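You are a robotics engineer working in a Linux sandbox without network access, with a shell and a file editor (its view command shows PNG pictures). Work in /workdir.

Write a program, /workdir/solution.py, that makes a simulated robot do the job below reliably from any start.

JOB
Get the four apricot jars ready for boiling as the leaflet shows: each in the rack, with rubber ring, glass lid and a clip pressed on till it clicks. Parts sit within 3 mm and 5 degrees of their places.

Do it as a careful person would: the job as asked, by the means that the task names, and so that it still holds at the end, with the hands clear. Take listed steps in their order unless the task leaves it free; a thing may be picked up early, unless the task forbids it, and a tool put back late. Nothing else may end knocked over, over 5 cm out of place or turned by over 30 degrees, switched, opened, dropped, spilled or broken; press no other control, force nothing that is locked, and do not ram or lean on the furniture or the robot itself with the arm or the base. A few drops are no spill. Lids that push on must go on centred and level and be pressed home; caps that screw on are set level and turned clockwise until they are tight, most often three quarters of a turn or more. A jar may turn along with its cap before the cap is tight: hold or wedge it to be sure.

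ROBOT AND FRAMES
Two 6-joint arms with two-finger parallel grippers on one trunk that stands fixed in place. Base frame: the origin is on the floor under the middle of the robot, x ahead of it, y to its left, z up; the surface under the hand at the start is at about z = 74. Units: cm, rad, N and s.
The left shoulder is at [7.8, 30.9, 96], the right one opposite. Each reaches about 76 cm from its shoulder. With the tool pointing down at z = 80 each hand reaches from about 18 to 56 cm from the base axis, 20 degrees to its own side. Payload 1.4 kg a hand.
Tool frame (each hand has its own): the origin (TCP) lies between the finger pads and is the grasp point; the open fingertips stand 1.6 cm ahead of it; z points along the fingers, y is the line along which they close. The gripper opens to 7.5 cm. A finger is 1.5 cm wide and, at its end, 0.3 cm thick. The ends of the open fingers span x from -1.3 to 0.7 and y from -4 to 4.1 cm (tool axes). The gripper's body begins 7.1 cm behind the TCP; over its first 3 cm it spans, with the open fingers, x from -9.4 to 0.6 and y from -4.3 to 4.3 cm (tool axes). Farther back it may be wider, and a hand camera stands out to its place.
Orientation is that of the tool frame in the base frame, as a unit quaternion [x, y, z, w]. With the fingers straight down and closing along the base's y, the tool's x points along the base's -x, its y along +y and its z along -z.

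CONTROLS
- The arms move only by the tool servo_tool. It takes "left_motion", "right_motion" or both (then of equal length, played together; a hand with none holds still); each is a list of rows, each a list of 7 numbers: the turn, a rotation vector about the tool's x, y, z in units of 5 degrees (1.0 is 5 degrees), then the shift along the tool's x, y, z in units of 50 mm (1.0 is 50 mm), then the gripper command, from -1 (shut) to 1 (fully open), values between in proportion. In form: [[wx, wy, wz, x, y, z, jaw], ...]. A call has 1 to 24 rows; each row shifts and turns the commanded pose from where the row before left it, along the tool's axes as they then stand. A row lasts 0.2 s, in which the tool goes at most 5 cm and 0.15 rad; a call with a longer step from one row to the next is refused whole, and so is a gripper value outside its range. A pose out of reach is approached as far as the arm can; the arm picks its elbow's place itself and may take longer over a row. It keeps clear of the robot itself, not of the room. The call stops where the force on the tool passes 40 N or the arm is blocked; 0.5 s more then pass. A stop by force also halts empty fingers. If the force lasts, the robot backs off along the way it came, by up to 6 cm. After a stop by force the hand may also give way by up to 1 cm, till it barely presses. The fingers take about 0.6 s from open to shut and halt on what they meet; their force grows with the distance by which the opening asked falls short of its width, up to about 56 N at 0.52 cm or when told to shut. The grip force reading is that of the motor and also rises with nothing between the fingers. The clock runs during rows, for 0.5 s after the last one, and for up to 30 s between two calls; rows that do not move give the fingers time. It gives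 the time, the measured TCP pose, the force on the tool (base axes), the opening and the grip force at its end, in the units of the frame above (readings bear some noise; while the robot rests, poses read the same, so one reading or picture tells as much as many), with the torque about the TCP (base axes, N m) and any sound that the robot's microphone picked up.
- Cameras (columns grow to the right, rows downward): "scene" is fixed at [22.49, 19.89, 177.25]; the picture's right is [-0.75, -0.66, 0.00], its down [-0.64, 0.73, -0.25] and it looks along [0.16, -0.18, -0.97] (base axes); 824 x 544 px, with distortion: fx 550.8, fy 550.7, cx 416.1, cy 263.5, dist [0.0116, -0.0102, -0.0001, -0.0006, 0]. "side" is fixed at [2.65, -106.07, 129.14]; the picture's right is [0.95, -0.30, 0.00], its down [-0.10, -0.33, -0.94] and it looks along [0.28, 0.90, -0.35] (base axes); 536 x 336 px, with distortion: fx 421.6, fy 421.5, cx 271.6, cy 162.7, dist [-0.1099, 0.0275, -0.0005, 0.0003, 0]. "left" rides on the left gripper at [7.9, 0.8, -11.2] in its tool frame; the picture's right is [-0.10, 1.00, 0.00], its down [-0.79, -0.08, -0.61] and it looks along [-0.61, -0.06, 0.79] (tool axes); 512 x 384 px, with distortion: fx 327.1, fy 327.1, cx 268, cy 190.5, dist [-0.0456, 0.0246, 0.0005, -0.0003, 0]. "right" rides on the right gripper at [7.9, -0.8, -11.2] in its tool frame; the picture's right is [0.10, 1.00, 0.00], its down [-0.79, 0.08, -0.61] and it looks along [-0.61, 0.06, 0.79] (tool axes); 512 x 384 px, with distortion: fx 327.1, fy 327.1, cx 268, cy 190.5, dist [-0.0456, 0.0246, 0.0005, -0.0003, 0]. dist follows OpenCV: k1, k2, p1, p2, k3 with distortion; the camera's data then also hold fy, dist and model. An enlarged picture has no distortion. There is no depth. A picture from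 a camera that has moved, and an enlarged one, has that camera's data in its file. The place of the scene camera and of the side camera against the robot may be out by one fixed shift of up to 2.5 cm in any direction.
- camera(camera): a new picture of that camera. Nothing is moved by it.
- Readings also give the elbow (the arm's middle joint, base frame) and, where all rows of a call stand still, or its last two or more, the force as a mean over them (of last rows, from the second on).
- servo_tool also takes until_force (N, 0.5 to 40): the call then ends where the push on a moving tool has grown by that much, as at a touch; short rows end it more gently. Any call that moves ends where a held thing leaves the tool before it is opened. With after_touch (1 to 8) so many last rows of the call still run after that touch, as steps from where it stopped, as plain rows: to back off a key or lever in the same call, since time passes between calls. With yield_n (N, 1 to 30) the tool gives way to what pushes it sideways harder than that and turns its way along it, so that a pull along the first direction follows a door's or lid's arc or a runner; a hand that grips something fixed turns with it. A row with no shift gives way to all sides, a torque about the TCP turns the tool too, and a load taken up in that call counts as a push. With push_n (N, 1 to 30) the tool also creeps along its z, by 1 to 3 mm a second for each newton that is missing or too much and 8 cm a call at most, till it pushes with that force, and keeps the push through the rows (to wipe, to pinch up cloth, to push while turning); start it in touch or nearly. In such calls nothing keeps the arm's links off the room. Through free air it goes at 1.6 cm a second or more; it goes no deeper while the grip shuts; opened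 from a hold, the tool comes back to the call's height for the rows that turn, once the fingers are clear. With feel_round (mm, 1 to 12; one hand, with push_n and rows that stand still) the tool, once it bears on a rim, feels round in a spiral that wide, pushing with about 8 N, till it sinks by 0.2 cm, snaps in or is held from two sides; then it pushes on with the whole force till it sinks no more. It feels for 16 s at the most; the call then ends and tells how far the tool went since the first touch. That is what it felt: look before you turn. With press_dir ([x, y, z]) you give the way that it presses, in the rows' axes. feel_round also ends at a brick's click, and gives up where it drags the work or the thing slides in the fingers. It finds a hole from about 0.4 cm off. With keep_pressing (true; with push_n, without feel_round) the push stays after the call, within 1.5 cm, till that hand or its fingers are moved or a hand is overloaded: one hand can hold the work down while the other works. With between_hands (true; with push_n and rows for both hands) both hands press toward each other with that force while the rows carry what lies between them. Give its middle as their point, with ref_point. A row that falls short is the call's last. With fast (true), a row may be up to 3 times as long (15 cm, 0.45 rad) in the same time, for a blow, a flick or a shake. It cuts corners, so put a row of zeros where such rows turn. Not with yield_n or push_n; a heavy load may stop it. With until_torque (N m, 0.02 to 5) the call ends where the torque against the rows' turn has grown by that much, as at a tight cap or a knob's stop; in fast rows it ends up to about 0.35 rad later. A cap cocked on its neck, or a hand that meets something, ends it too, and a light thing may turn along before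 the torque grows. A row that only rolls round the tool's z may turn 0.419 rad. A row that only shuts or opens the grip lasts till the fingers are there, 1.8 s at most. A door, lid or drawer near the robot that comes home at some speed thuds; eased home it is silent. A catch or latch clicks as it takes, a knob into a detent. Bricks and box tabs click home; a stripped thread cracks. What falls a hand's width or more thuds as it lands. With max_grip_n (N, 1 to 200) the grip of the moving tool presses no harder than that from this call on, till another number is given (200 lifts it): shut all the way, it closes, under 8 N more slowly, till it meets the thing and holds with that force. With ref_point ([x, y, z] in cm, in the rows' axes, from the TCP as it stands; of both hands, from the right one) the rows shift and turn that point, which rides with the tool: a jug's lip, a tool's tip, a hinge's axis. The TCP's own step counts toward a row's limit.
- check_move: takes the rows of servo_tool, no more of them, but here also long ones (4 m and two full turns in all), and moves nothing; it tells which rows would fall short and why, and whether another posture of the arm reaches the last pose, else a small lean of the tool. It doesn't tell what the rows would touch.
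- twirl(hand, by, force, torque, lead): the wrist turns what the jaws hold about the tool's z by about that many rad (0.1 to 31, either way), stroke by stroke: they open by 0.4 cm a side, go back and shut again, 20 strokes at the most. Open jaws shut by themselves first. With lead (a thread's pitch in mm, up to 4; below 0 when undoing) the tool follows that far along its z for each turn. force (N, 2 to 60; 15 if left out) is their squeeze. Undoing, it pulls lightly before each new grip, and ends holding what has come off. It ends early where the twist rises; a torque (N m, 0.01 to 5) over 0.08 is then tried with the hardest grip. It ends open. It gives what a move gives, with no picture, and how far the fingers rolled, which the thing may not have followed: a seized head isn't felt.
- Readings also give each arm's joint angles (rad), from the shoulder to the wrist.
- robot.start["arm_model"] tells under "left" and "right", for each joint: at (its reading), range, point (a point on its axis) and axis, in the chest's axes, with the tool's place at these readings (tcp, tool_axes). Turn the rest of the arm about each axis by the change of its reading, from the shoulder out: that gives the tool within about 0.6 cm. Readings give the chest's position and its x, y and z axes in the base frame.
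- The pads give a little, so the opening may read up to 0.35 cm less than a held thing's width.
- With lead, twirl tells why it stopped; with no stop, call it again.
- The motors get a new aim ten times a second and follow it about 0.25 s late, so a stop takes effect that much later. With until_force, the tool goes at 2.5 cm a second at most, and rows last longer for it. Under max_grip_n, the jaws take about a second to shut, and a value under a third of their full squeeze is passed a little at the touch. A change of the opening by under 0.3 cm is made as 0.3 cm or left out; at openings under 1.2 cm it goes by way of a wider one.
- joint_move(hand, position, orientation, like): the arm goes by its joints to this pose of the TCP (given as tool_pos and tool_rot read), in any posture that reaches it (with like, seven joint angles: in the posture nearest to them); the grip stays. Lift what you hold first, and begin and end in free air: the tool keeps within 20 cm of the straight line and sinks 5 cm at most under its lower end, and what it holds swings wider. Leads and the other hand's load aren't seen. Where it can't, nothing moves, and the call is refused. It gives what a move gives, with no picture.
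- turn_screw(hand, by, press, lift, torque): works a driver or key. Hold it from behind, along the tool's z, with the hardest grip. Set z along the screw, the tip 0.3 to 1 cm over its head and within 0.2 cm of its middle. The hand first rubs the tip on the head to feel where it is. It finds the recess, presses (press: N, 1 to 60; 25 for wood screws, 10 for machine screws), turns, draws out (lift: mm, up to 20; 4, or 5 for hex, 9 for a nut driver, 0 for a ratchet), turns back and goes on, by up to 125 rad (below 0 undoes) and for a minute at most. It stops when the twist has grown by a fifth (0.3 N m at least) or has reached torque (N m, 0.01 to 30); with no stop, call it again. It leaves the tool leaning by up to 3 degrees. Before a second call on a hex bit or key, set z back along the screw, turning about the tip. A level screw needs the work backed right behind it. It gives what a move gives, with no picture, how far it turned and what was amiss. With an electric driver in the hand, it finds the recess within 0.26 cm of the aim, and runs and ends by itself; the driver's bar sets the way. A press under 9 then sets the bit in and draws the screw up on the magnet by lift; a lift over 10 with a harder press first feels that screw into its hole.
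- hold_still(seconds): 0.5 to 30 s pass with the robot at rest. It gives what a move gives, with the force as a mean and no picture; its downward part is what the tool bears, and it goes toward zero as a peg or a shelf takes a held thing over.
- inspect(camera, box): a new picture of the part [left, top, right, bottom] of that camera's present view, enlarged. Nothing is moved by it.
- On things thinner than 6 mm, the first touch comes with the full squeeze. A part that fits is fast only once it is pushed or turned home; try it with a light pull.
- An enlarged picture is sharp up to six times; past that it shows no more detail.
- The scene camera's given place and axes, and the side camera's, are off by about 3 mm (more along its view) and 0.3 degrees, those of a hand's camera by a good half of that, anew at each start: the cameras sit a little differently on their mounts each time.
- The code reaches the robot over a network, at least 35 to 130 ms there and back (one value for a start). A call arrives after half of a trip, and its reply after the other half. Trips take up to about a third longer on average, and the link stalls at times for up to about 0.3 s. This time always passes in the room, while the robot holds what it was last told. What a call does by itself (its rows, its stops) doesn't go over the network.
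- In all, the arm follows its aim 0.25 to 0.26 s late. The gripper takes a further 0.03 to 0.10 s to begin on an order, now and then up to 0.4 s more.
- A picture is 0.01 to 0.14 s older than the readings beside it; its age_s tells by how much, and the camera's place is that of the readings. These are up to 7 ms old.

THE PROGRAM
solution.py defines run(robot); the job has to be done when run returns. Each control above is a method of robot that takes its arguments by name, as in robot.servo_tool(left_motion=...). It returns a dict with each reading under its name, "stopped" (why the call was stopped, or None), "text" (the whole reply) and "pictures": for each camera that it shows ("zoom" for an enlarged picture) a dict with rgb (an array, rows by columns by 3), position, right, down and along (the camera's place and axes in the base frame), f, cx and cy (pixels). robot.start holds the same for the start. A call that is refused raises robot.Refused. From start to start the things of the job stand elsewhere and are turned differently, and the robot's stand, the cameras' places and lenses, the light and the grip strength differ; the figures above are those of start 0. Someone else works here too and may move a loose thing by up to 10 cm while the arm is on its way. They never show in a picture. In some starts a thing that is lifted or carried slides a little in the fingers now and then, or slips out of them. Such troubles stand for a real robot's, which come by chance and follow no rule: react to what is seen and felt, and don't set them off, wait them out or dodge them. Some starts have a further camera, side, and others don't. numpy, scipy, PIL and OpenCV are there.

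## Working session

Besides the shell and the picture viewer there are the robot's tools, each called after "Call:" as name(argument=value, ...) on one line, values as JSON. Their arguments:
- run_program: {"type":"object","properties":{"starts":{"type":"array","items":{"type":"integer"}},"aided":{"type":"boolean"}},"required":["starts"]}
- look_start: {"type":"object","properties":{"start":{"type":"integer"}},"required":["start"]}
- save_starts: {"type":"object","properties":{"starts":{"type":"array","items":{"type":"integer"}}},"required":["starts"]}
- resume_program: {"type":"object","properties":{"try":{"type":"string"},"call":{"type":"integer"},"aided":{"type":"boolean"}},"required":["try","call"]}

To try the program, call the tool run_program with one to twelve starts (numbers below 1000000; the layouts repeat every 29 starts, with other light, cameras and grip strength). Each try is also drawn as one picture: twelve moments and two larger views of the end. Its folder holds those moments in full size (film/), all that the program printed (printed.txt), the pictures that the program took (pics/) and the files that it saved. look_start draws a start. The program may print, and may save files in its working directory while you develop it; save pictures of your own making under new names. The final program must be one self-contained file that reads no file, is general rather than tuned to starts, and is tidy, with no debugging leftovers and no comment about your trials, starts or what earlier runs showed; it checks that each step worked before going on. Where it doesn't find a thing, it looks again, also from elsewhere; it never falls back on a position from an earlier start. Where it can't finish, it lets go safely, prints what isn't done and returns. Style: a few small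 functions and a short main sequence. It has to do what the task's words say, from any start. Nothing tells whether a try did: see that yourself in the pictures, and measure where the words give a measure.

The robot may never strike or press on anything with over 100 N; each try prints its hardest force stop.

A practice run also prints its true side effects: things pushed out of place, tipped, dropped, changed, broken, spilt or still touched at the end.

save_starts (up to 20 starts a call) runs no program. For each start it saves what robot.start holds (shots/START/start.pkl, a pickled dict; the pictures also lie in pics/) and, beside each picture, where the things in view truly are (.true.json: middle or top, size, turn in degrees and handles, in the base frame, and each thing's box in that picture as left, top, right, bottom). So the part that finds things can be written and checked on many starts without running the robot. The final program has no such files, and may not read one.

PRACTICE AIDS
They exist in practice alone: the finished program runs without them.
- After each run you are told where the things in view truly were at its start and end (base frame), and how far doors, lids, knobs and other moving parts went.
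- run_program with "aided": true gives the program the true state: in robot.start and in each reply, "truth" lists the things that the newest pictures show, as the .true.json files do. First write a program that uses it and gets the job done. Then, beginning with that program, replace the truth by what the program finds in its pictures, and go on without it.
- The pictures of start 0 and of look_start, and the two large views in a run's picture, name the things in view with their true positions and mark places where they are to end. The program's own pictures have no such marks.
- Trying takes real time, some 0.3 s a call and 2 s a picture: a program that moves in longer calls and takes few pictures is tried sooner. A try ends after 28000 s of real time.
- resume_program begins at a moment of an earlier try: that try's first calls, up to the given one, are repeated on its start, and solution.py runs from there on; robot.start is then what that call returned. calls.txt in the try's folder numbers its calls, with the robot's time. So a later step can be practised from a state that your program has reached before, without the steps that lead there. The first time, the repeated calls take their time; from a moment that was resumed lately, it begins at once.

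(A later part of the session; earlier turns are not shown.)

View /workdir/tmp/m.png

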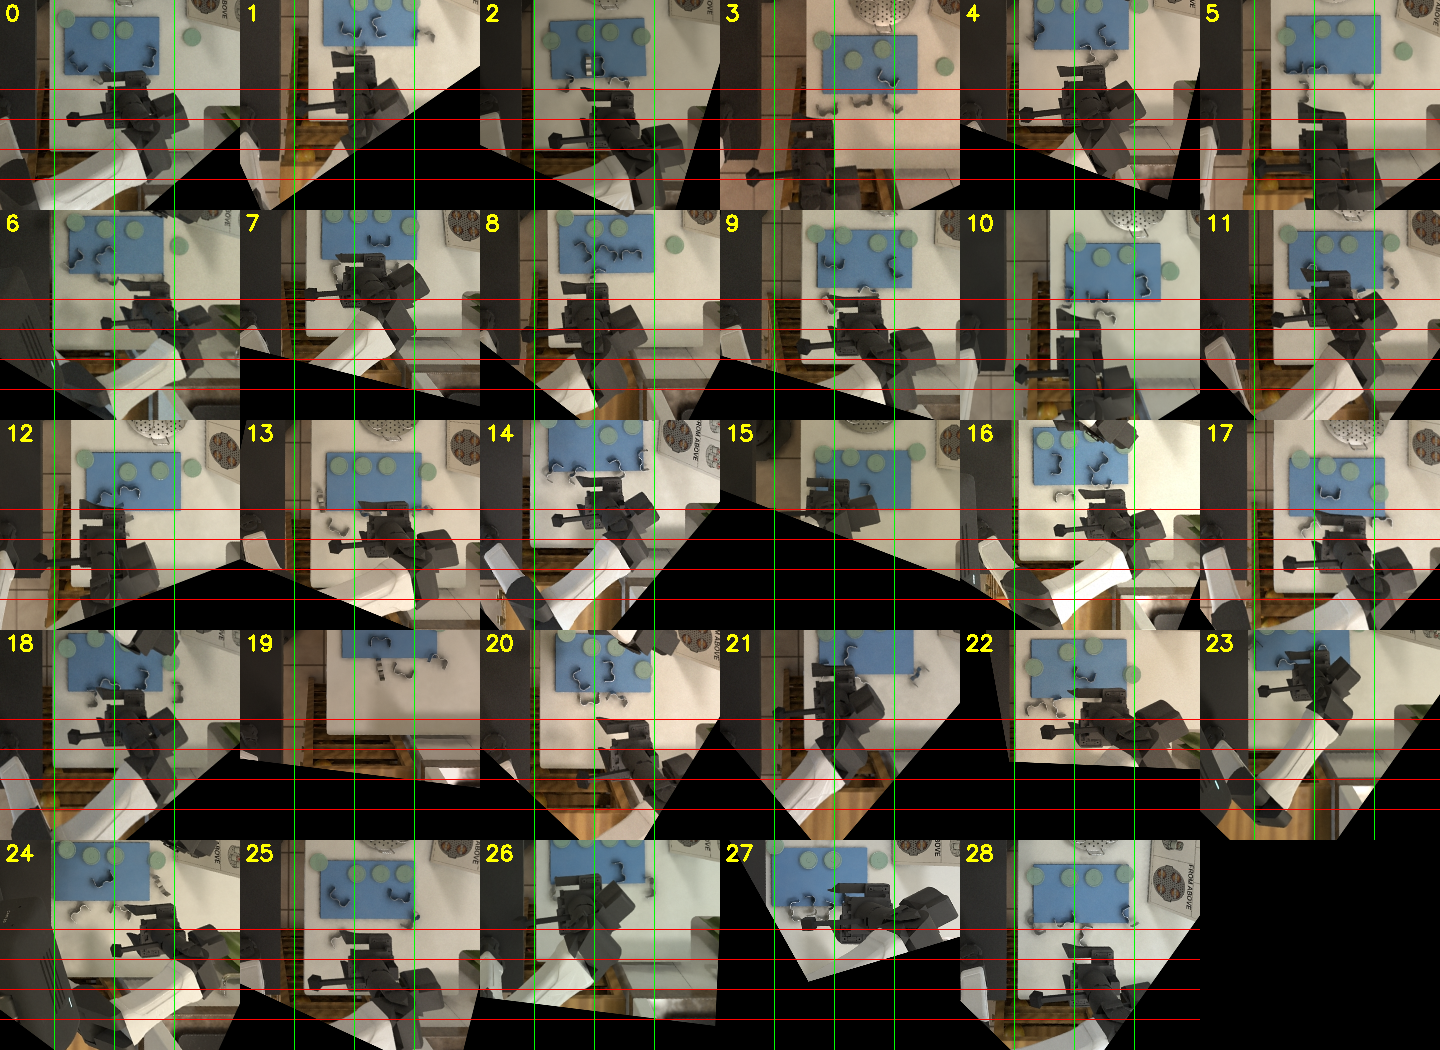

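```bash
cd /workdir && wc -l src/*.py && cat src/p1_geom.py src/p2_rack.py
```

```text
  131 src/p1_geom.py
  109 src/p2_rack.py
  282 src/p3_arm.py
   94 src/p4_room.py
  190 src/p5_see.py
  225 src/p6_survey.py
  252 src/p7_plan.py
  415 src/p8_skills.py
   41 src/p9_main.py
 1739 total
import collections
import contextlib
import itertools

import cv2
import numpy as np
from numpy.linalg import inv, norm
from scipy.optimize import least_squares
from scipy.spatial import cKDTree
from scipy.spatial.transform import Rotation

X, Y, Z = np.eye(3)
DEG = np.pi / 180
TABLE = 74.0
MAT = TABLE + 0.8
PLATE = TABLE + 0.9


class Trouble(Exception):
    """A step did not work out; the caller looks again and retries."""


# ---------------------------------------------------------------- geometry

def pose(R=np.eye(3), p=(0, 0, 0)):
    T = np.eye(4)
    T[:3, :3], T[:3, 3] = R, p
    return T


def shift(p):
    return pose(p=p)


def rot(vector):
    return cv2.Rodrigues(np.array(vector, float))[0]


def turn(vector):
    return pose(rot(vector))


def rotvec(T):
    return Rotation.from_matrix(T[:3, :3]).as_rotvec()


def apply(T, points):
    return np.asarray(points) @ T[:3, :3].T + T[:3, 3]


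def unit(v):
    return v / (norm(v, axis=-1, keepdims=True) + 1e-12)


def wrap(angle, period=2 * np.pi):
    return (angle + period / 2) % period - period / 2


def heading(v):
    return np.arctan2(v[1], v[0])


def between(A, B, t):
    R = A[:3, :3] @ rot(t * rotvec(A[:3, :3].T @ B[:3, :3]))
    return pose(R, (1 - t) * A[:3, 3] + t * B[:3, 3])


def step_to_zero(errors, count):
    """The small change of so many numbers that best takes out the errors."""
    now = errors(np.zeros(count))
    return np.linalg.lstsq(np.array([now - errors(nudge) for nudge in np.eye(count) * 1e-4]).T / 1e-4, now, rcond=None)[0]


def aim(yaw, lean, p=(0, 0, 0)):
    """Tool pose with the fingers down, leant forward (camera lower) towards the heading yaw."""
    return pose(rot(Z * yaw) @ rot(Y * (np.pi - lean)), p)


# ---------------------------------------------------------------- pictures

class View:
    """A picture together with the pose of its camera."""

    def __init__(self, picture, T=None, white=(0, 0, 0)):
        self.picture, self.rgb, self.white, self.cache = picture, picture["rgb"], white, {}
        self.f = picture["f"]
        self.K = np.array([[self.f, 0, picture["cx"]], [0, picture.get("fy", self.f), picture["cy"]], [0, 0, 1]])
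        self.dist = np.array(picture.get("dist", np.zeros(5)), float)
        self.given = pose(np.array([picture[k] for k in ("right", "down", "along")]).T, picture["position"])
        self.T = self.given if T is None else T

    def project(self, points):
        c = (np.asarray(points) - self.T[:3, 3]) @ self.T[:3, :3]
        depth = np.maximum(c[..., 2], 0.5)
        u, v = c[..., 0] / depth, c[..., 1] / depth
        if self.dist.any():
            k1, k2, p1, p2 = self.dist[:4]
            r2 = np.minimum(u * u + v * v, 2.0)
            k = 1 + r2 * (k1 + k2 * r2)
            u, v = u * k + 2 * p1 * u * v + p2 * (r2 + 2 * u * u), v * k + p1 * (r2 + 2 * v * v) + 2 * p2 * u * v
        return np.stack([u * self.K[0, 0] + self.K[0, 2], v * self.K[1, 1] + self.K[1, 2]], -1)

    def rays(self, pixels):
        flat = cv2.undistortPoints(np.reshape(pixels, (-1, 1, 2)).astype(float), self.K, self.dist)[:, 0]
        return np.c_[flat, np.ones(len(flat))] @ self.T[:3, :3].T

    def at_height(self, pixels, z):
        d = self.rays(pixels)
        return self.T[:3, 3] + d * ((z - self.T[2, 3]) / d[:, 2])[:, None]

    def inside(self, pixels, border=0):
        h, w = self.rgb.shape[:2]
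        return ((pixels >= border) & (pixels <= np.array([w, h]) - 1 - border)).all(-1)

    def scale(self, point):
        """Pixels per cm at a point."""
        return self.f / max((point - self.T[:3, 3]) @ self.T[:3, 2], 1.0)

    def box(self, points):
        h, w = self.rgb.shape[:2]
        pixels = self.project(points)
        low = np.clip(pixels.min(0), 0, [w - 24, h - 24])
        high = np.clip(pixels.max(0), low + 24, [w, h])
        return [int(v) for v in (*low, *high)]

    def plan(self, frame, half, density):
        """The picture redrawn on the xy plane of a frame: column along x, row along y."""
        x, y = [(np.arange(int(2 * h * density)) / density - h) for h in np.broadcast_to(half, 2)]
        grid = np.stack(np.broadcast_arrays(x[None], y[:, None], 0.0), -1)
        pixels = self.project(apply(frame, grid)).astype(np.float32)
        return cv2.remap(self.rgb, pixels[..., 0], pixels[..., 1], cv2.INTER_LINEAR)


# ---------------------------------------------------------------- the rack's holes

PITCH = np.array([1.6, 1.4])
PATTERN_RADIUS = 10.3
HOLES = np.array([(i + j % 2 / 2, j) for i in range(-8, 9) for j in range(-8, 9)]) * PITCH
HOLES = HOLES[norm(HOLES, axis=1) < PATTERN_RADIUS]
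DISC = np.c_[HOLES, np.zeros(len(HOLES))]
HOLDERS = np.array([(x, y, 0.0) for x in (-5.0, 5.0) for y in (-5.0, 5.0)])


def dark_dots(view, frame, half, density=20, roundness=0.95):
    """Centres (frame's xy) of the dark spots that are as large as the rack's holes."""
    grey = cv2.GaussianBlur(cv2.cvtColor(view.plan(frame, half, density), cv2.COLOR_RGB2GRAY), (0, 0), 0.04 * density)
    size = int(1.0 * density) | 1
    ground = cv2.morphologyEx(grey, cv2.MORPH_CLOSE, cv2.getStructuringElement(cv2.MORPH_ELLIPSE, (size, size)))
    dots = []
    for outline in cv2.findContours(np.uint8(grey < 0.7 * ground), cv2.RETR_LIST, cv2.CHAIN_APPROX_NONE)[0]:
        m = cv2.moments(outline)
        if 0.1 < m["m00"] / density ** 2 < 0.6:
            small, large = np.linalg.eigvalsh([[m["mu20"], m["mu11"]], [m["mu11"], m["mu02"]]])
            if small > 0.45 * large and m["m00"] ** 2 > roundness * 4 * np.pi * np.sqrt(small * large):
                dots.append((m["m10"] / m["m00"], m["m01"] / m["m00"]))
    return np.reshape(dots, (-1, 2)) / density - half


def nearest_knot(points):
    row = np.round(points[:, 1] / PITCH[1])
    column = np.round(points[:, 0] / PITCH[0] - row % 2 / 2) + row % 2 / 2
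    return np.c_[column, row] * PITCH


def grow_lattice(dots, seed):
    """Knots of the hole pattern, counted from the seed, for the dots that belong to it."""
    flat = dots - dots[seed]
    distance = norm(flat, axis=1)
    for reach in (2.0, 3.6, 5.5, 8, 12, 25):
        knots = nearest_knot(flat)
        good = (distance < reach) & (norm(knots - flat, axis=1) < (0.4 if reach < 3 else 0.25))
        if good.sum() < 3:
            break
        terms = np.c_[dots, np.ones(len(dots))]
        if good.sum() >= 20:
            terms = np.c_[terms, dots ** 2, dots.prod(1)]
        flat = terms @ np.linalg.lstsq(terms[good], knots[good], rcond=None)[0]
    knots = nearest_knot(flat)
    return knots, (norm(knots - flat, axis=1) < 0.12) & good


def match_holes(view, rack, trust):
    """Holes (rack frame) and their pixels. The less the trust in the view's pose, the more the pattern's rim counts."""
    dots = dark_dots(view, rack, 14.0)
    if len(dots) < 8:
        return None
    gaps = cKDTree(dots).query(dots, 5)[0][:, 1:]
    seeds = np.argsort(np.abs(gaps - 1.6).sum(1))[:4]
    knots, good, seed = max(((*grow_lattice(dots, s), s) for s in seeds), key=lambda grown: grown[1].sum())
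    if good.sum() < 8:
        return None
    knots, dots = knots[good], dots[good]
    offset = np.median(dots - knots, axis=0)
    knots = knots + max(HOLES, key=lambda o: (norm(knots + o, axis=1) < PATTERN_RADIUS).sum() - trust * norm(o - offset))
    keep = norm(knots, axis=1) < PATTERN_RADIUS
    lifted = np.zeros((keep.sum(), 1))
    return np.c_[knots[keep], lifted], view.project(apply(rack, np.c_[dots[keep], lifted]))


def camera_from_holes(view, rack, holes, pixels):
    """The camera pose that explains the pixels, and the weight (6 x 6) of a turn and shift in its own axes."""
    points = apply(rack, holes)

    def errors(x):
        return (View(view.picture, view.T @ pose(rot(x[:3]), x[3:])).project(points) - pixels).ravel()

    fit = least_squares(errors, np.zeros(6), loss="soft_l1", f_scale=0.3)
    return view.T @ pose(rot(fit.x[:3]), fit.x[3:]), fit.jac.T @ fit.jac / max(0.25, fit.fun.std()) ** 2


def rough_rack(view):
    """Middle of the densest patch of holes in a whole picture."""
    frame, half = shift((45, 10, PLATE)), np.array([36.0, 50.0])
    dots = dark_dots(view, frame, half, density=12, roundness=0.9)
    if len(dots) < 30:
        return None
    tree = cKDTree(dots)
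    dots = dots[(np.abs(tree.query(dots, 4)[0][:, 1:] - 1.6) < 0.25).all(1)]
    if len(dots) < 15:
        return None
    crowd = max(cKDTree(dots).query_ball_point(dots, 11), key=len)
    return apply(frame, np.r_[(dots[crowd].min(0) + dots[crowd].max(0)) / 2, 0])


def fit_rack(view, middle):
    """Rack pose (x from handle to handle) as seen from a camera of known attitude; its height is left free."""
    dots = dark_dots(view, shift(middle), 14.0)
    if len(dots) < 20:
        return None
    pairs = cKDTree(dots).query_pairs(1.9, output_type="ndarray")
    steps = dots[pairs[:, 0]] - dots[pairs[:, 1]]
    yaw = np.angle(np.exp(6j * heading(steps.T)).sum()) / 6
    fits = []
    for start in yaw + np.arange(3) * 60 * DEG:
        match = match_holes(view, pose(rot(Z * start), middle), trust=0.05)
        if match is not None and len(match[0]) >= 20:
            fit = least_squares(lambda x: (view.project(apply(pose(rot(Z * x[3]), x[:3]), match[0])) - match[1]).ravel(),
                                np.r_[middle, start], loss="soft_l1", f_scale=0.5)
            fits.append((fit.cost / len(match[0]), pose(rot(Z * fit.x[3]), fit.x[:3])))
    return min(fits, key=lambda f: f[0])[1] if fits else None
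```

```bash
cd /workdir && cat src/p3_arm.py src/p4_room.py
```

```text
# ---------------------------------------------------------------- the arms

SHOULDER_OUT, UPPER_ARM, FOREARM, WRIST = 2.0, 26.4, np.array([-6.0, 0, 24.5]), 7.4
HAND = np.array([4.4, 0, 16.63])
LOWEST = np.array([-2.4, -1.45, 0.45, -1.47, -1.47, -2.0])
HIGHEST = np.array([2.4, 1.98, 2.95, 1.47, 1.47, 2.0])
FRICTION = np.array([0.005, 0.026, 0.019, 0.016, 0.014, 0.012])
LEAD_RANGE = np.array([0.006, 0.018, 0.014, 0.022, 0.012, 0.012])
BREAKAWAY = np.array([0.015, 0.03, 0.035, 0, 0, 0])
# How far a joint may be expected from its aim when it was told to stay, and when it was told to move.
AT_REST = np.array([0.0007, 0.001, 0.003, 0.005, 0.005, 0.005])
ON_THE_MOVE = np.array([0.004, 0.008, 0.014, 0.01, 0.01, 0.01])
STIFFNESS = np.array([80, 80, 80, 13, 13, 13])
WRIST_TORQUE, JAR_WEIGHT = 1.6, 2.5
STROKE = [1, 3, 4, 5]
OPEN = 7.5
# Expected size of the errors: joint zeros, sag, backlash, place of the arm, turn and shift of the hand.
ERROR_SIZE = np.r_[[0.02, 0.04, 0.04, 0.05, 0.05, 0.05], [0.01] * 5, [0.002] * 6, [1.5, 1.5, 0.7], [0.01] * 3, [0.15] * 3]


def forward(u, base):
    R = rot(Z * u[0])
    p = base + R @ X * SHOULDER_OUT
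    for angle, link in zip(u[1:4], (Z * UPPER_ARM, FOREARM, Z * WRIST)):
        R = R @ rot(Y * angle)
        p = p + R @ link
    R = R @ rot(X * u[4]) @ rot(Z * u[5])
    return pose(R, p + R @ HAND)


def inverse(T, base):
    """Joint angles for a tool pose, or None if it is too far."""
    w = T[:3, 3] - T[:3, :3] @ HAND - base
    swing = heading(w)
    R = rot(-Z * swing) @ T[:3, :3]
    pitch = np.arctan2(R[0, 2], R[2, 2]) % (2 * np.pi)
    r, z = np.hypot(*w[:2]) - SHOULDER_OUT - WRIST * np.sin(pitch), w[2] - WRIST * np.cos(pitch)
    fore = norm(FOREARM)
    bend = (r * r + z * z - UPPER_ARM ** 2 - fore ** 2) / (2 * UPPER_ARM * fore)
    if abs(bend) > 1:
        return None
    shoulder = np.arctan2(r, z) - np.arctan2(fore * np.sqrt(1 - bend ** 2), UPPER_ARM + fore * bend)
    elbow = np.arccos(bend) - np.arctan2(FOREARM[0], FOREARM[2])
    return np.array([swing, shoulder, elbow, pitch - shoulder - elbow,
                     -np.arcsin(np.clip(R[1, 2], -1, 1)), np.arctan2(R[1, 0], R[1, 1])])


def bending(u, slack, error):
    """How far the links stand from the motors' angles."""
    upper, fore, hand = np.sin(np.cumsum(u[1:4]) - [0, 0.24, 0])
    sideways = np.sin(u[4]) * np.cos(u[1:4].sum())
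    sag = error[6:11]
    return (error[:6] + error[11:17] * slack
            + [0, sag[0] * (upper - 0.5) + sag[1] * (fore - 1), sag[2] * (fore - 1), sag[3] * hand, sag[4] * sideways, 0])


class Arm:
    """One arm. Its poses are true poses in the room, not the motors' readings."""

    def __init__(self, robot, side):
        self.robot, self.side = robot, side
        self.base = np.array(robot.start["chest position"]) + robot.start["arm_model"][side]["point"][0]
        self.base[2] = robot.start["chest position"][2]
        self.error = np.zeros(len(ERROR_SIZE))
        self.sightings = []
        self.way, self.slack = np.zeros(6, int), np.zeros(6)
        self.lead = np.outer([0, 1, -1], FRICTION)  # indexed by a joint's way: at rest, forward, backward
        self.asked, self.white, self.snapped = OPEN, np.zeros(3), False
        self.load, self.grip, self.source, self.other = None, None, None, None
        self.take(robot.start)
        self.command, self.unsure = self.read, True
        self.wide = View(robot.start["pictures"][side])
        self.mount = inv(self.read) @ self.wide.given

    def take(self, reply):
        """Note the readings. The joint angles are refined by the tool's pose, which reads finer."""
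        self.reply, self.width = reply, reply[self.side + "_width"]
        self.snapped |= "snap" in reply["text"]
        self.read = pose(Rotation.from_quat(reply[self.side + "_tool_rot"]).as_matrix(), reply[self.side + "_tool_pos"])
        sign = 1 if self.side == "right" else -1
        self.u = (np.delete(reply[self.side + "_joint angles"], 2) - np.eye(6)[4] * np.pi / 2) * [sign, 1, 1, 1, sign, sign]
        self.steady(self.u, 0.004)

    def steady(self, expected, spread):
        """Weigh the pose's reading, which bears noise, against the expected joint angles, unless the two are far apart."""
        def errors(change):
            gap = inv(self.read) @ forward(self.u + change, self.base)
            return np.r_[gap[:3, 3] / 0.05, rotvec(gap) / 0.001, (self.u + change - expected) / spread]

        change = step_to_zero(errors, 6)
        self.u = self.u + change * (norm(errors(change)[:3]) < 6)

    def model(self, u, slack, error):
        return forward(u + bending(u, slack, error), self.base + error[17:20]) @ pose(rot(error[20:23]), error[23:26])

    @property
    def T(self):
        return self.model(self.u, self.slack, self.error)

    def solve(self, T, margin=0.0):
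        """Motor angles that put the tool at T, or None."""
        error = self.error
        u = inverse(T @ inv(pose(rot(error[20:23]), error[23:26])), self.base + error[17:20])
        if u is None:
            return None
        u = u - bending(u - error[:6], self.slack, error)
        return u if (u > LOWEST + margin).all() and (u < HIGHEST - margin).all() else None

    def misfit(self, sighting, error):
        u, slack, seen, root = sighting
        gap = seen @ self.model(u, slack, error) @ self.mount
        return root @ np.r_[cv2.Rodrigues(gap[:3, :3])[0].ravel(), gap[:3, 3]]

    def learn(self, camera, weight):
        """Refit the arm's errors to one more sighting of its camera's true pose, unless that is far off the others."""
        if len(self.sightings) >= 3 and norm((camera - self.T @ self.mount)[:2, 3]) > 1.2:
            return
        spread = inv(weight) + np.diag([0.0015] * 3 + [0.06] * 3) ** 2
        self.sightings.append((self.u, self.slack, inv(camera), np.linalg.cholesky(inv(spread)).T))
        self.error = least_squares(lambda error: np.concatenate([error / ERROR_SIZE] + [self.misfit(s, error) for s in self.sightings]),
                                   self.error, x_scale=ERROR_SIZE, max_nfev=6).x

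    def look(self, points=None):
        """A picture from the hand's camera, enlarged on the given points."""
        self.wide.T = self.T @ self.mount
        if points is None:
            return View(self.robot.camera(camera=self.side)["pictures"][self.side], self.wide.T, self.white)
        return View(self.robot.inspect(camera=self.side, box=self.wide.box(points))["pictures"]["zoom"], self.wide.T, self.white)

    def line(self, start, goal, speed):
        """Joint angles along a straight line that starts and ends gently."""
        A, B = forward(start, self.base), forward(goal, self.base)
        spin = (goal[0] - goal[5]) - (start[0] - start[5])
        spin += wrap(heading(B[:3, 1]) - heading(A[:3, 1]) - spin) if abs(A[2, 1]) + abs(B[2, 1]) < 0.7 else 0
        level = pose(rot(-Z * spin) @ B[:3, :3], B[:3, 3])
        length = max(norm(B[:3, 3] - A[:3, 3]), 36 * np.hypot(spin, norm(rotvec(inv(A) @ level))))
        count = int(1.3 * length / speed) + 2
        steps = np.arange(1, count + 1) / count
        steps -= 0.8 * np.sin(2 * np.pi * steps) / (2 * np.pi) * min(1.0, 4 / count + 0.3)
        path = []
        for t in steps:
            T = between(A, level, t)
            path.append(inverse(pose(rot(Z * spin * t) @ T[:3, :3], T[:3, 3]), self.base))
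        if any(u is None or (u < np.minimum(LOWEST, start) - 0.04).any() or (u > np.maximum(HIGHEST, start) + 0.04).any()
               for u in path):
            return [start + t * (goal - start) for t in steps]
        return path

    def send(self, poses, **options):
        """Lead the commanded pose through poses; tells whether the robot stopped short."""
        jaw = 2 * self.asked / OPEN - 1
        rows = []
        for goal in poses:
            start, step = self.command, inv(self.command) @ goal
            parts = int(max(norm(step[:3, 3]) / 4.8, norm(rotvec(step)) / 0.145)) + 1
            for k in range(parts):
                T = between(start, goal, (k + 1) / parts)
                step, self.command = inv(self.command) @ T, T
                rows.append([float(v) for v in (*rotvec(step) / (5 * DEG), *step[:3, 3] / 5, jaw)])
        for k in range(0, len(rows), 24):
            self.take(self.robot.servo_tool(**{self.side + "_motion": rows[k:k + 24]}, **options))
            stopped = self.reply["stopped"] or "out of reach" in self.reply["text"]
            if stopped:
                self.other.take(self.reply)
                for arm in (self, self.other):
                    arm.command, arm.unsure = arm.read, True
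                return stopped
        return False

    def levers(self, u, point):
        """How far (m a rad) each joint moves a point of the hand."""
        places = np.array([apply(forward(u + 1e-4 * nudge, self.base), point) for nudge in np.eye(7, 6)])
        return (places[:6] - places[6]) / 1e-2

    def led(self, u, way):
        """The command that brings the joints to u in these ways, against their friction and a jar's weight."""
        lead = self.lead[way, range(6)]
        lead[1] *= 0.35 + norm((forward(u, self.base)[:3, 3] - self.base)[:2]) / 65
        if self.load and self.load.kind == "jar":
            lead += JAR_WEIGHT * self.levers(u, self.load.middle)[:, 2] / STIFFNESS
        lead[2] = max(lead[2], 0.3 - u[2])
        return forward(u + lead, self.base)

    def follow(self, path):
        """Run along joint angles, and learn from a short, free move how far the commands have to lead."""
        start, last, way, run, poses = self.u, self.u, self.way * [1, 0, 0, 1, 1, 1], np.zeros(6), []
        for u in path:
            step = np.where(np.abs(u - last) > 0.0007, u - last, 0)
            run = np.where(step * way < 0, 0, run) + np.abs(step)
            way, last = np.where(step == 0, way, np.sign(step)).astype(int), last + step
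            poses.append(self.led(last, way))
        stopped = self.send(poses + poses[-1:])
        if not stopped:
            self.steady(last, np.where(run > 0, ON_THE_MOVE, AT_REST))
        self.slack = np.where((way != 0) & ((np.abs(self.u - start) > 0.002) | (run > 0.02)), way, self.slack)
        if not self.unsure and len(path) <= 6 and last[1] - self.u[1] < 0.015:
            telling = np.where(way == 0, self.way == 0, run > BREAKAWAY)
            lead = self.lead[way, range(6)] + 0.6 * telling * np.clip(last - self.u, -0.014, 0.014)
            self.lead[way, range(6)] = way * FRICTION + np.clip(lead - way * FRICTION, -LEAD_RANGE, LEAD_RANGE)
        self.way = way
        return stopped

    def path(self, goals, speed=3.5):
        """Joint angles along straight lines through the goals (speed in cm a row)."""
        path = [self.u]
        for T in goals:
            u = self.solve(T, -0.04)
            if u is None:
                raise Trouble("the %s hand cannot reach %s" % (self.side, T[:3, 3].round(1)))
            path += self.line(path[-1], u, speed)
        return path[1:]

    def go(self, *goals, speed=3.5):
        return self.follow(self.path(goals, speed))

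    def bend(self, start, T, point, joints):
        """Angles that bring a point of the hand to its place at T by the given joints alone."""
        u, level = start.copy(), [1, 1, 1 in joints]
        for _ in range(3):
            slack = np.where(np.abs(u - start) > 0.002, np.sign(u - start), self.slack)

            def gap(change):
                now = self.model(u + change @ np.eye(6)[joints], slack, self.error)
                return np.r_[(apply(T, point) - apply(now, point)) * level,
                             cv2.Rodrigues(T[:3, :3] @ now[:3, :3].T)[0].ravel() * [1, 1, 5]]

            u[joints] += step_to_zero(gap, len(joints))
        return u

    def above(self, T, point, height):
        """The pose from which a stroke of that height ends at T."""
        u = self.solve(T, -0.04)
        if u is None:
            raise Trouble("the %s hand cannot reach %s" % (self.side, T[:3, 3].round(1)))
        u = self.bend(u, shift(Z * height) @ T, point, STROKE)
        return self.model(np.clip(u, LOWEST, HIGHEST), self.slack, self.error)

    def skew(self, T, point):
        """By how much the hand would stand askew at T after a stroke."""
        return norm(rotvec(inv(T) @ self.model(self.bend(self.u, T, point, STROKE), self.slack, self.error)))

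    def stroke(self, T, point=(0, 0, 0), speed=1.0):
        """A short, exact way up or down. The elbow sticks and slips in small moves, so it stays put."""
        change = self.bend(self.u, T, point, STROKE) - self.u
        change[(change * self.way < 0) & (np.abs(change) < 0.003)] = 0
        count = int(norm(self.miss(T, point)) / speed) + 1
        return self.follow([self.u + change * (k + 1) / count for k in range(count)])

    def trim(self, T, point=(0, 0, 0), within=0.07, tries=4):
        """Take out what is left of the level miss with the wrist alone."""
        for _ in range(tries):
            if norm(self.miss(T, point)[:2]) < within and abs(rotvec(T @ inv(self.T))[2]) < 1.0 * DEG:
                break
            self.follow([self.bend(self.u, T, point, STROKE[1:])])

    def bear(self, start, point, forces):
        """Push down with a point of the hand, each soft joint led past its start by its share of the force.
        A push that is too much for the wrist is slanted along the hand."""
        levers, poses = self.levers(start, point), []
        for force in forces:
            torques = levers @ (-Z * force)
            excess = torques[3:5] - np.clip(torques[3:5], -WRIST_TORQUE, WRIST_TORQUE)
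            torques -= levers[:, :2] @ np.linalg.solve(levers[3:5, :2], excess)
            poses.append(forward(start + self.lead[0] + torques / STIFFNESS, self.base))
        return self.send(poses)

    def miss(self, T, point=(0, 0, 0)):
        return apply(T, point) - apply(self.T, point)

    def jaws(self, width, force=200, rows=1):
        self.asked, before = float(np.clip(width, 0, OPEN)), self.u
        self.send([self.command] * rows, max_grip_n=force)
        self.steady(before, AT_REST)

    def resync(self):
        """In free air, after a stop: command the present pose outright, so that the command is known again."""
        if self.unsure:
            self.take(self.robot.joint_move(hand=self.side, position=self.command[:3, 3].tolist(),
                                            orientation=Rotation.from_matrix(self.command[:3, :3]).as_quat().tolist()))
            self.unsure = False


# ---------------------------------------------------------------- the things and the room they leave

def circle(radius, z, count=48):
    angles = np.arange(count) * 2 * np.pi / count
    return np.c_[radius * np.cos(angles), radius * np.sin(angles), np.full(count, z)]


def polyline(corners, step):
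    """Middles and spans of short pieces of a line through the corners."""
    points, spans = [], []
    for a, b in zip(corners, corners[1:]):
        count = max(1, round(norm(b - a) / step))
        points += [a + (b - a) * (k + 0.5) / count for k in range(count)]
        spans += [(b - a) / count] * count
    return np.array(points), np.array(spans)


# A jar's origin is at its foot, a ring's and a lid's in the middle, a clip's where it bears on the lid.
# A clip's x runs from leg to leg and its y across the strip.
RIM, JAR_TOP, RING_HOLE, PEG, STRIP = 2.9, 8.4, 2.35, 2.07, 0.8
CLIP = np.array([(0.61, 0, 0), (1.42, 0, 0.75), (2.44, 0, 0.75), (3.15, 0, 0.16), (3.15, 0, -1.8), (3.01, 0, -2.11),
                 (3.29, 0, -2.47)])
CLIP = np.r_[CLIP[::-1] * [-1, 1, 1], CLIP]
FINGER = np.array([(0.65, 0.9, -1.59), (0.65, 0.75, -1.19), (0.65, 0.25, 1.52), (0.65, -0.03, 1.4), (-0.48, 0, 1.54), (-2.11, 0.03, -0.28)])
FINGERS = [(FINGER + Y * OPEN / 2) * [1, side, 1] for side in (1, -1)]
SHAPE = {
    "fingers": np.concatenate(FINGERS),
    "jar": np.concatenate([circle(RIM, z, 20) for z in np.linspace(0, 7.5, 7)] + [circle(r, JAR_TOP, 16) for r in (1.2, 2.3)]),
    "ring": np.r_[circle(RIM, 0.15, 24), circle(RIM, -0.15, 24), circle(1.3, 0, 8)],
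    "lid": np.r_[circle(RIM, 0.6, 24), circle(RIM, -0.6, 24), circle(1.5, 0.6, 12)],
    "clip": np.concatenate([polyline(CLIP + Y * y, 0.6)[0] for y in (-STRIP, STRIP)]),
}
SEAT = {"jar": 0.0, "ring": 7.65, "lid": 8.4, "clip": 9.1}
RACK_SHAPE = np.concatenate([circle(3.4, 3.0, 20) + holder for holder in HOLDERS] + [
    polyline(np.array([(x, -3, 4.0), (x, 3, 4.0)]), 0.7)[0] for x in (-11.8, 11.8)])
TRUNK = np.array([(x, y, z) for y in np.arange(-43, 44, 2.0)
                  for x, z in [(16.8, z) for z in (78, 81, 84)] + [(x, 86.8) for x in (16.8, 14, 11, 8)]])
TRUNK = np.concatenate([TRUNK] + [circle(6.0, z, 16) + (7.8, y, 0) for y in (-30.9, 30.9) for z in np.arange(89, 105, 2.5)])
# Boxes (low and high corner) round the hand, mirrored in y; those of the fingers count from their inner faces.
FINGER_BOXES = np.array([[(-1.2, 0, 0), (0.7, 0.5, 1.57)], [(-2.6, 0, -1.5), (0.8, 0.8, 0)],
                         [(-4.3, 0, -3.5), (0.8, 1.6, -1.5)], [(-7, 0, -7), (0.8, 2.3, -3.5)]])
BODY_BOXES = np.array([[(-9.4, 0, -10), (0.8, 4.8, -7)], [(-8, 0, -14), (-0.8, 3.6, -10)],
                       [(-13, 0, -26), (3, 8, -14)], [(0, 0, -13), (9.6, 2.3, -9.8)]])
HAND_SHAPE = np.concatenate([np.mgrid[tuple(slice(a, b, 1j * (int((b - a) / 2.5) + 2)) for a, b in box.T)].reshape(3, -1).T * [1, side, 1]
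                             for box in np.r_[FINGER_BOXES, BODY_BOXES] for side in (1, -1)])
CUBE = np.array(list(itertools.product((-1, 1), repeat=3)))


class Thing:
    def __init__(self, kind, T, score=0.0, colour=1.0):
        self.kind, self.T, self.score, self.colour, self.holder = kind, T, score, colour, None

    @property
    def points(self):
        return apply(self.T, SHAPE[self.kind])

    @property
    def middle(self):
        return self.points.mean(0)

    @property
    def foot(self):
        return np.r_[self.middle[:2], self.points[:, 2].min()]

    @property
    def tilt(self):
        return np.arccos(np.clip(self.T[2, 2], -1, 1))


def lying(thing):
    return 45 * DEG < thing.tilt < 135 * DEG


def clash(thing, other):
    """Whether two things would have to share their room, so that one of them is an illusion."""
    apart = thing.middle - other.middle
    if other.holder is not None and thing.kind != other.kind and apart[2] > -1 and thing.colour > 0.06:
        return False
    return norm(apart[:2]) < 1.5 + sum(part.kind != "clip" for part in (thing, other))


def clearance(T, opening, obstacles):
    """Least distance from the fingers and from the rest of the hand at T to the obstacle points."""
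    near = (obstacles - T[:3, 3]) @ T[:3, :3]
    near = near[norm(near - [-2, 0, -10], axis=1) < 24]
    near[:, 1] = np.abs(near[:, 1])
    boxes = np.r_[FINGER_BOXES + Y * opening / 2, BODY_BOXES]
    outside = np.maximum(boxes[:, :1] - near, near - boxes[:, 1:])
    gaps = (norm(np.maximum(outside, 0), axis=2) + np.minimum(outside.max(2), 0)).min(1, initial=9)
    up = T[2, :3]
    lowest = T[2, 3] + np.minimum(BODY_BOXES[:, 0] * up, BODY_BOXES[:, 1] * up)[:, [0, 2]].sum(1) - BODY_BOXES[:, 1, 1] * abs(up[1])
    return gaps[:4].min(), min(gaps[4:].min(), lowest.min() - MAT + 0.4)
```

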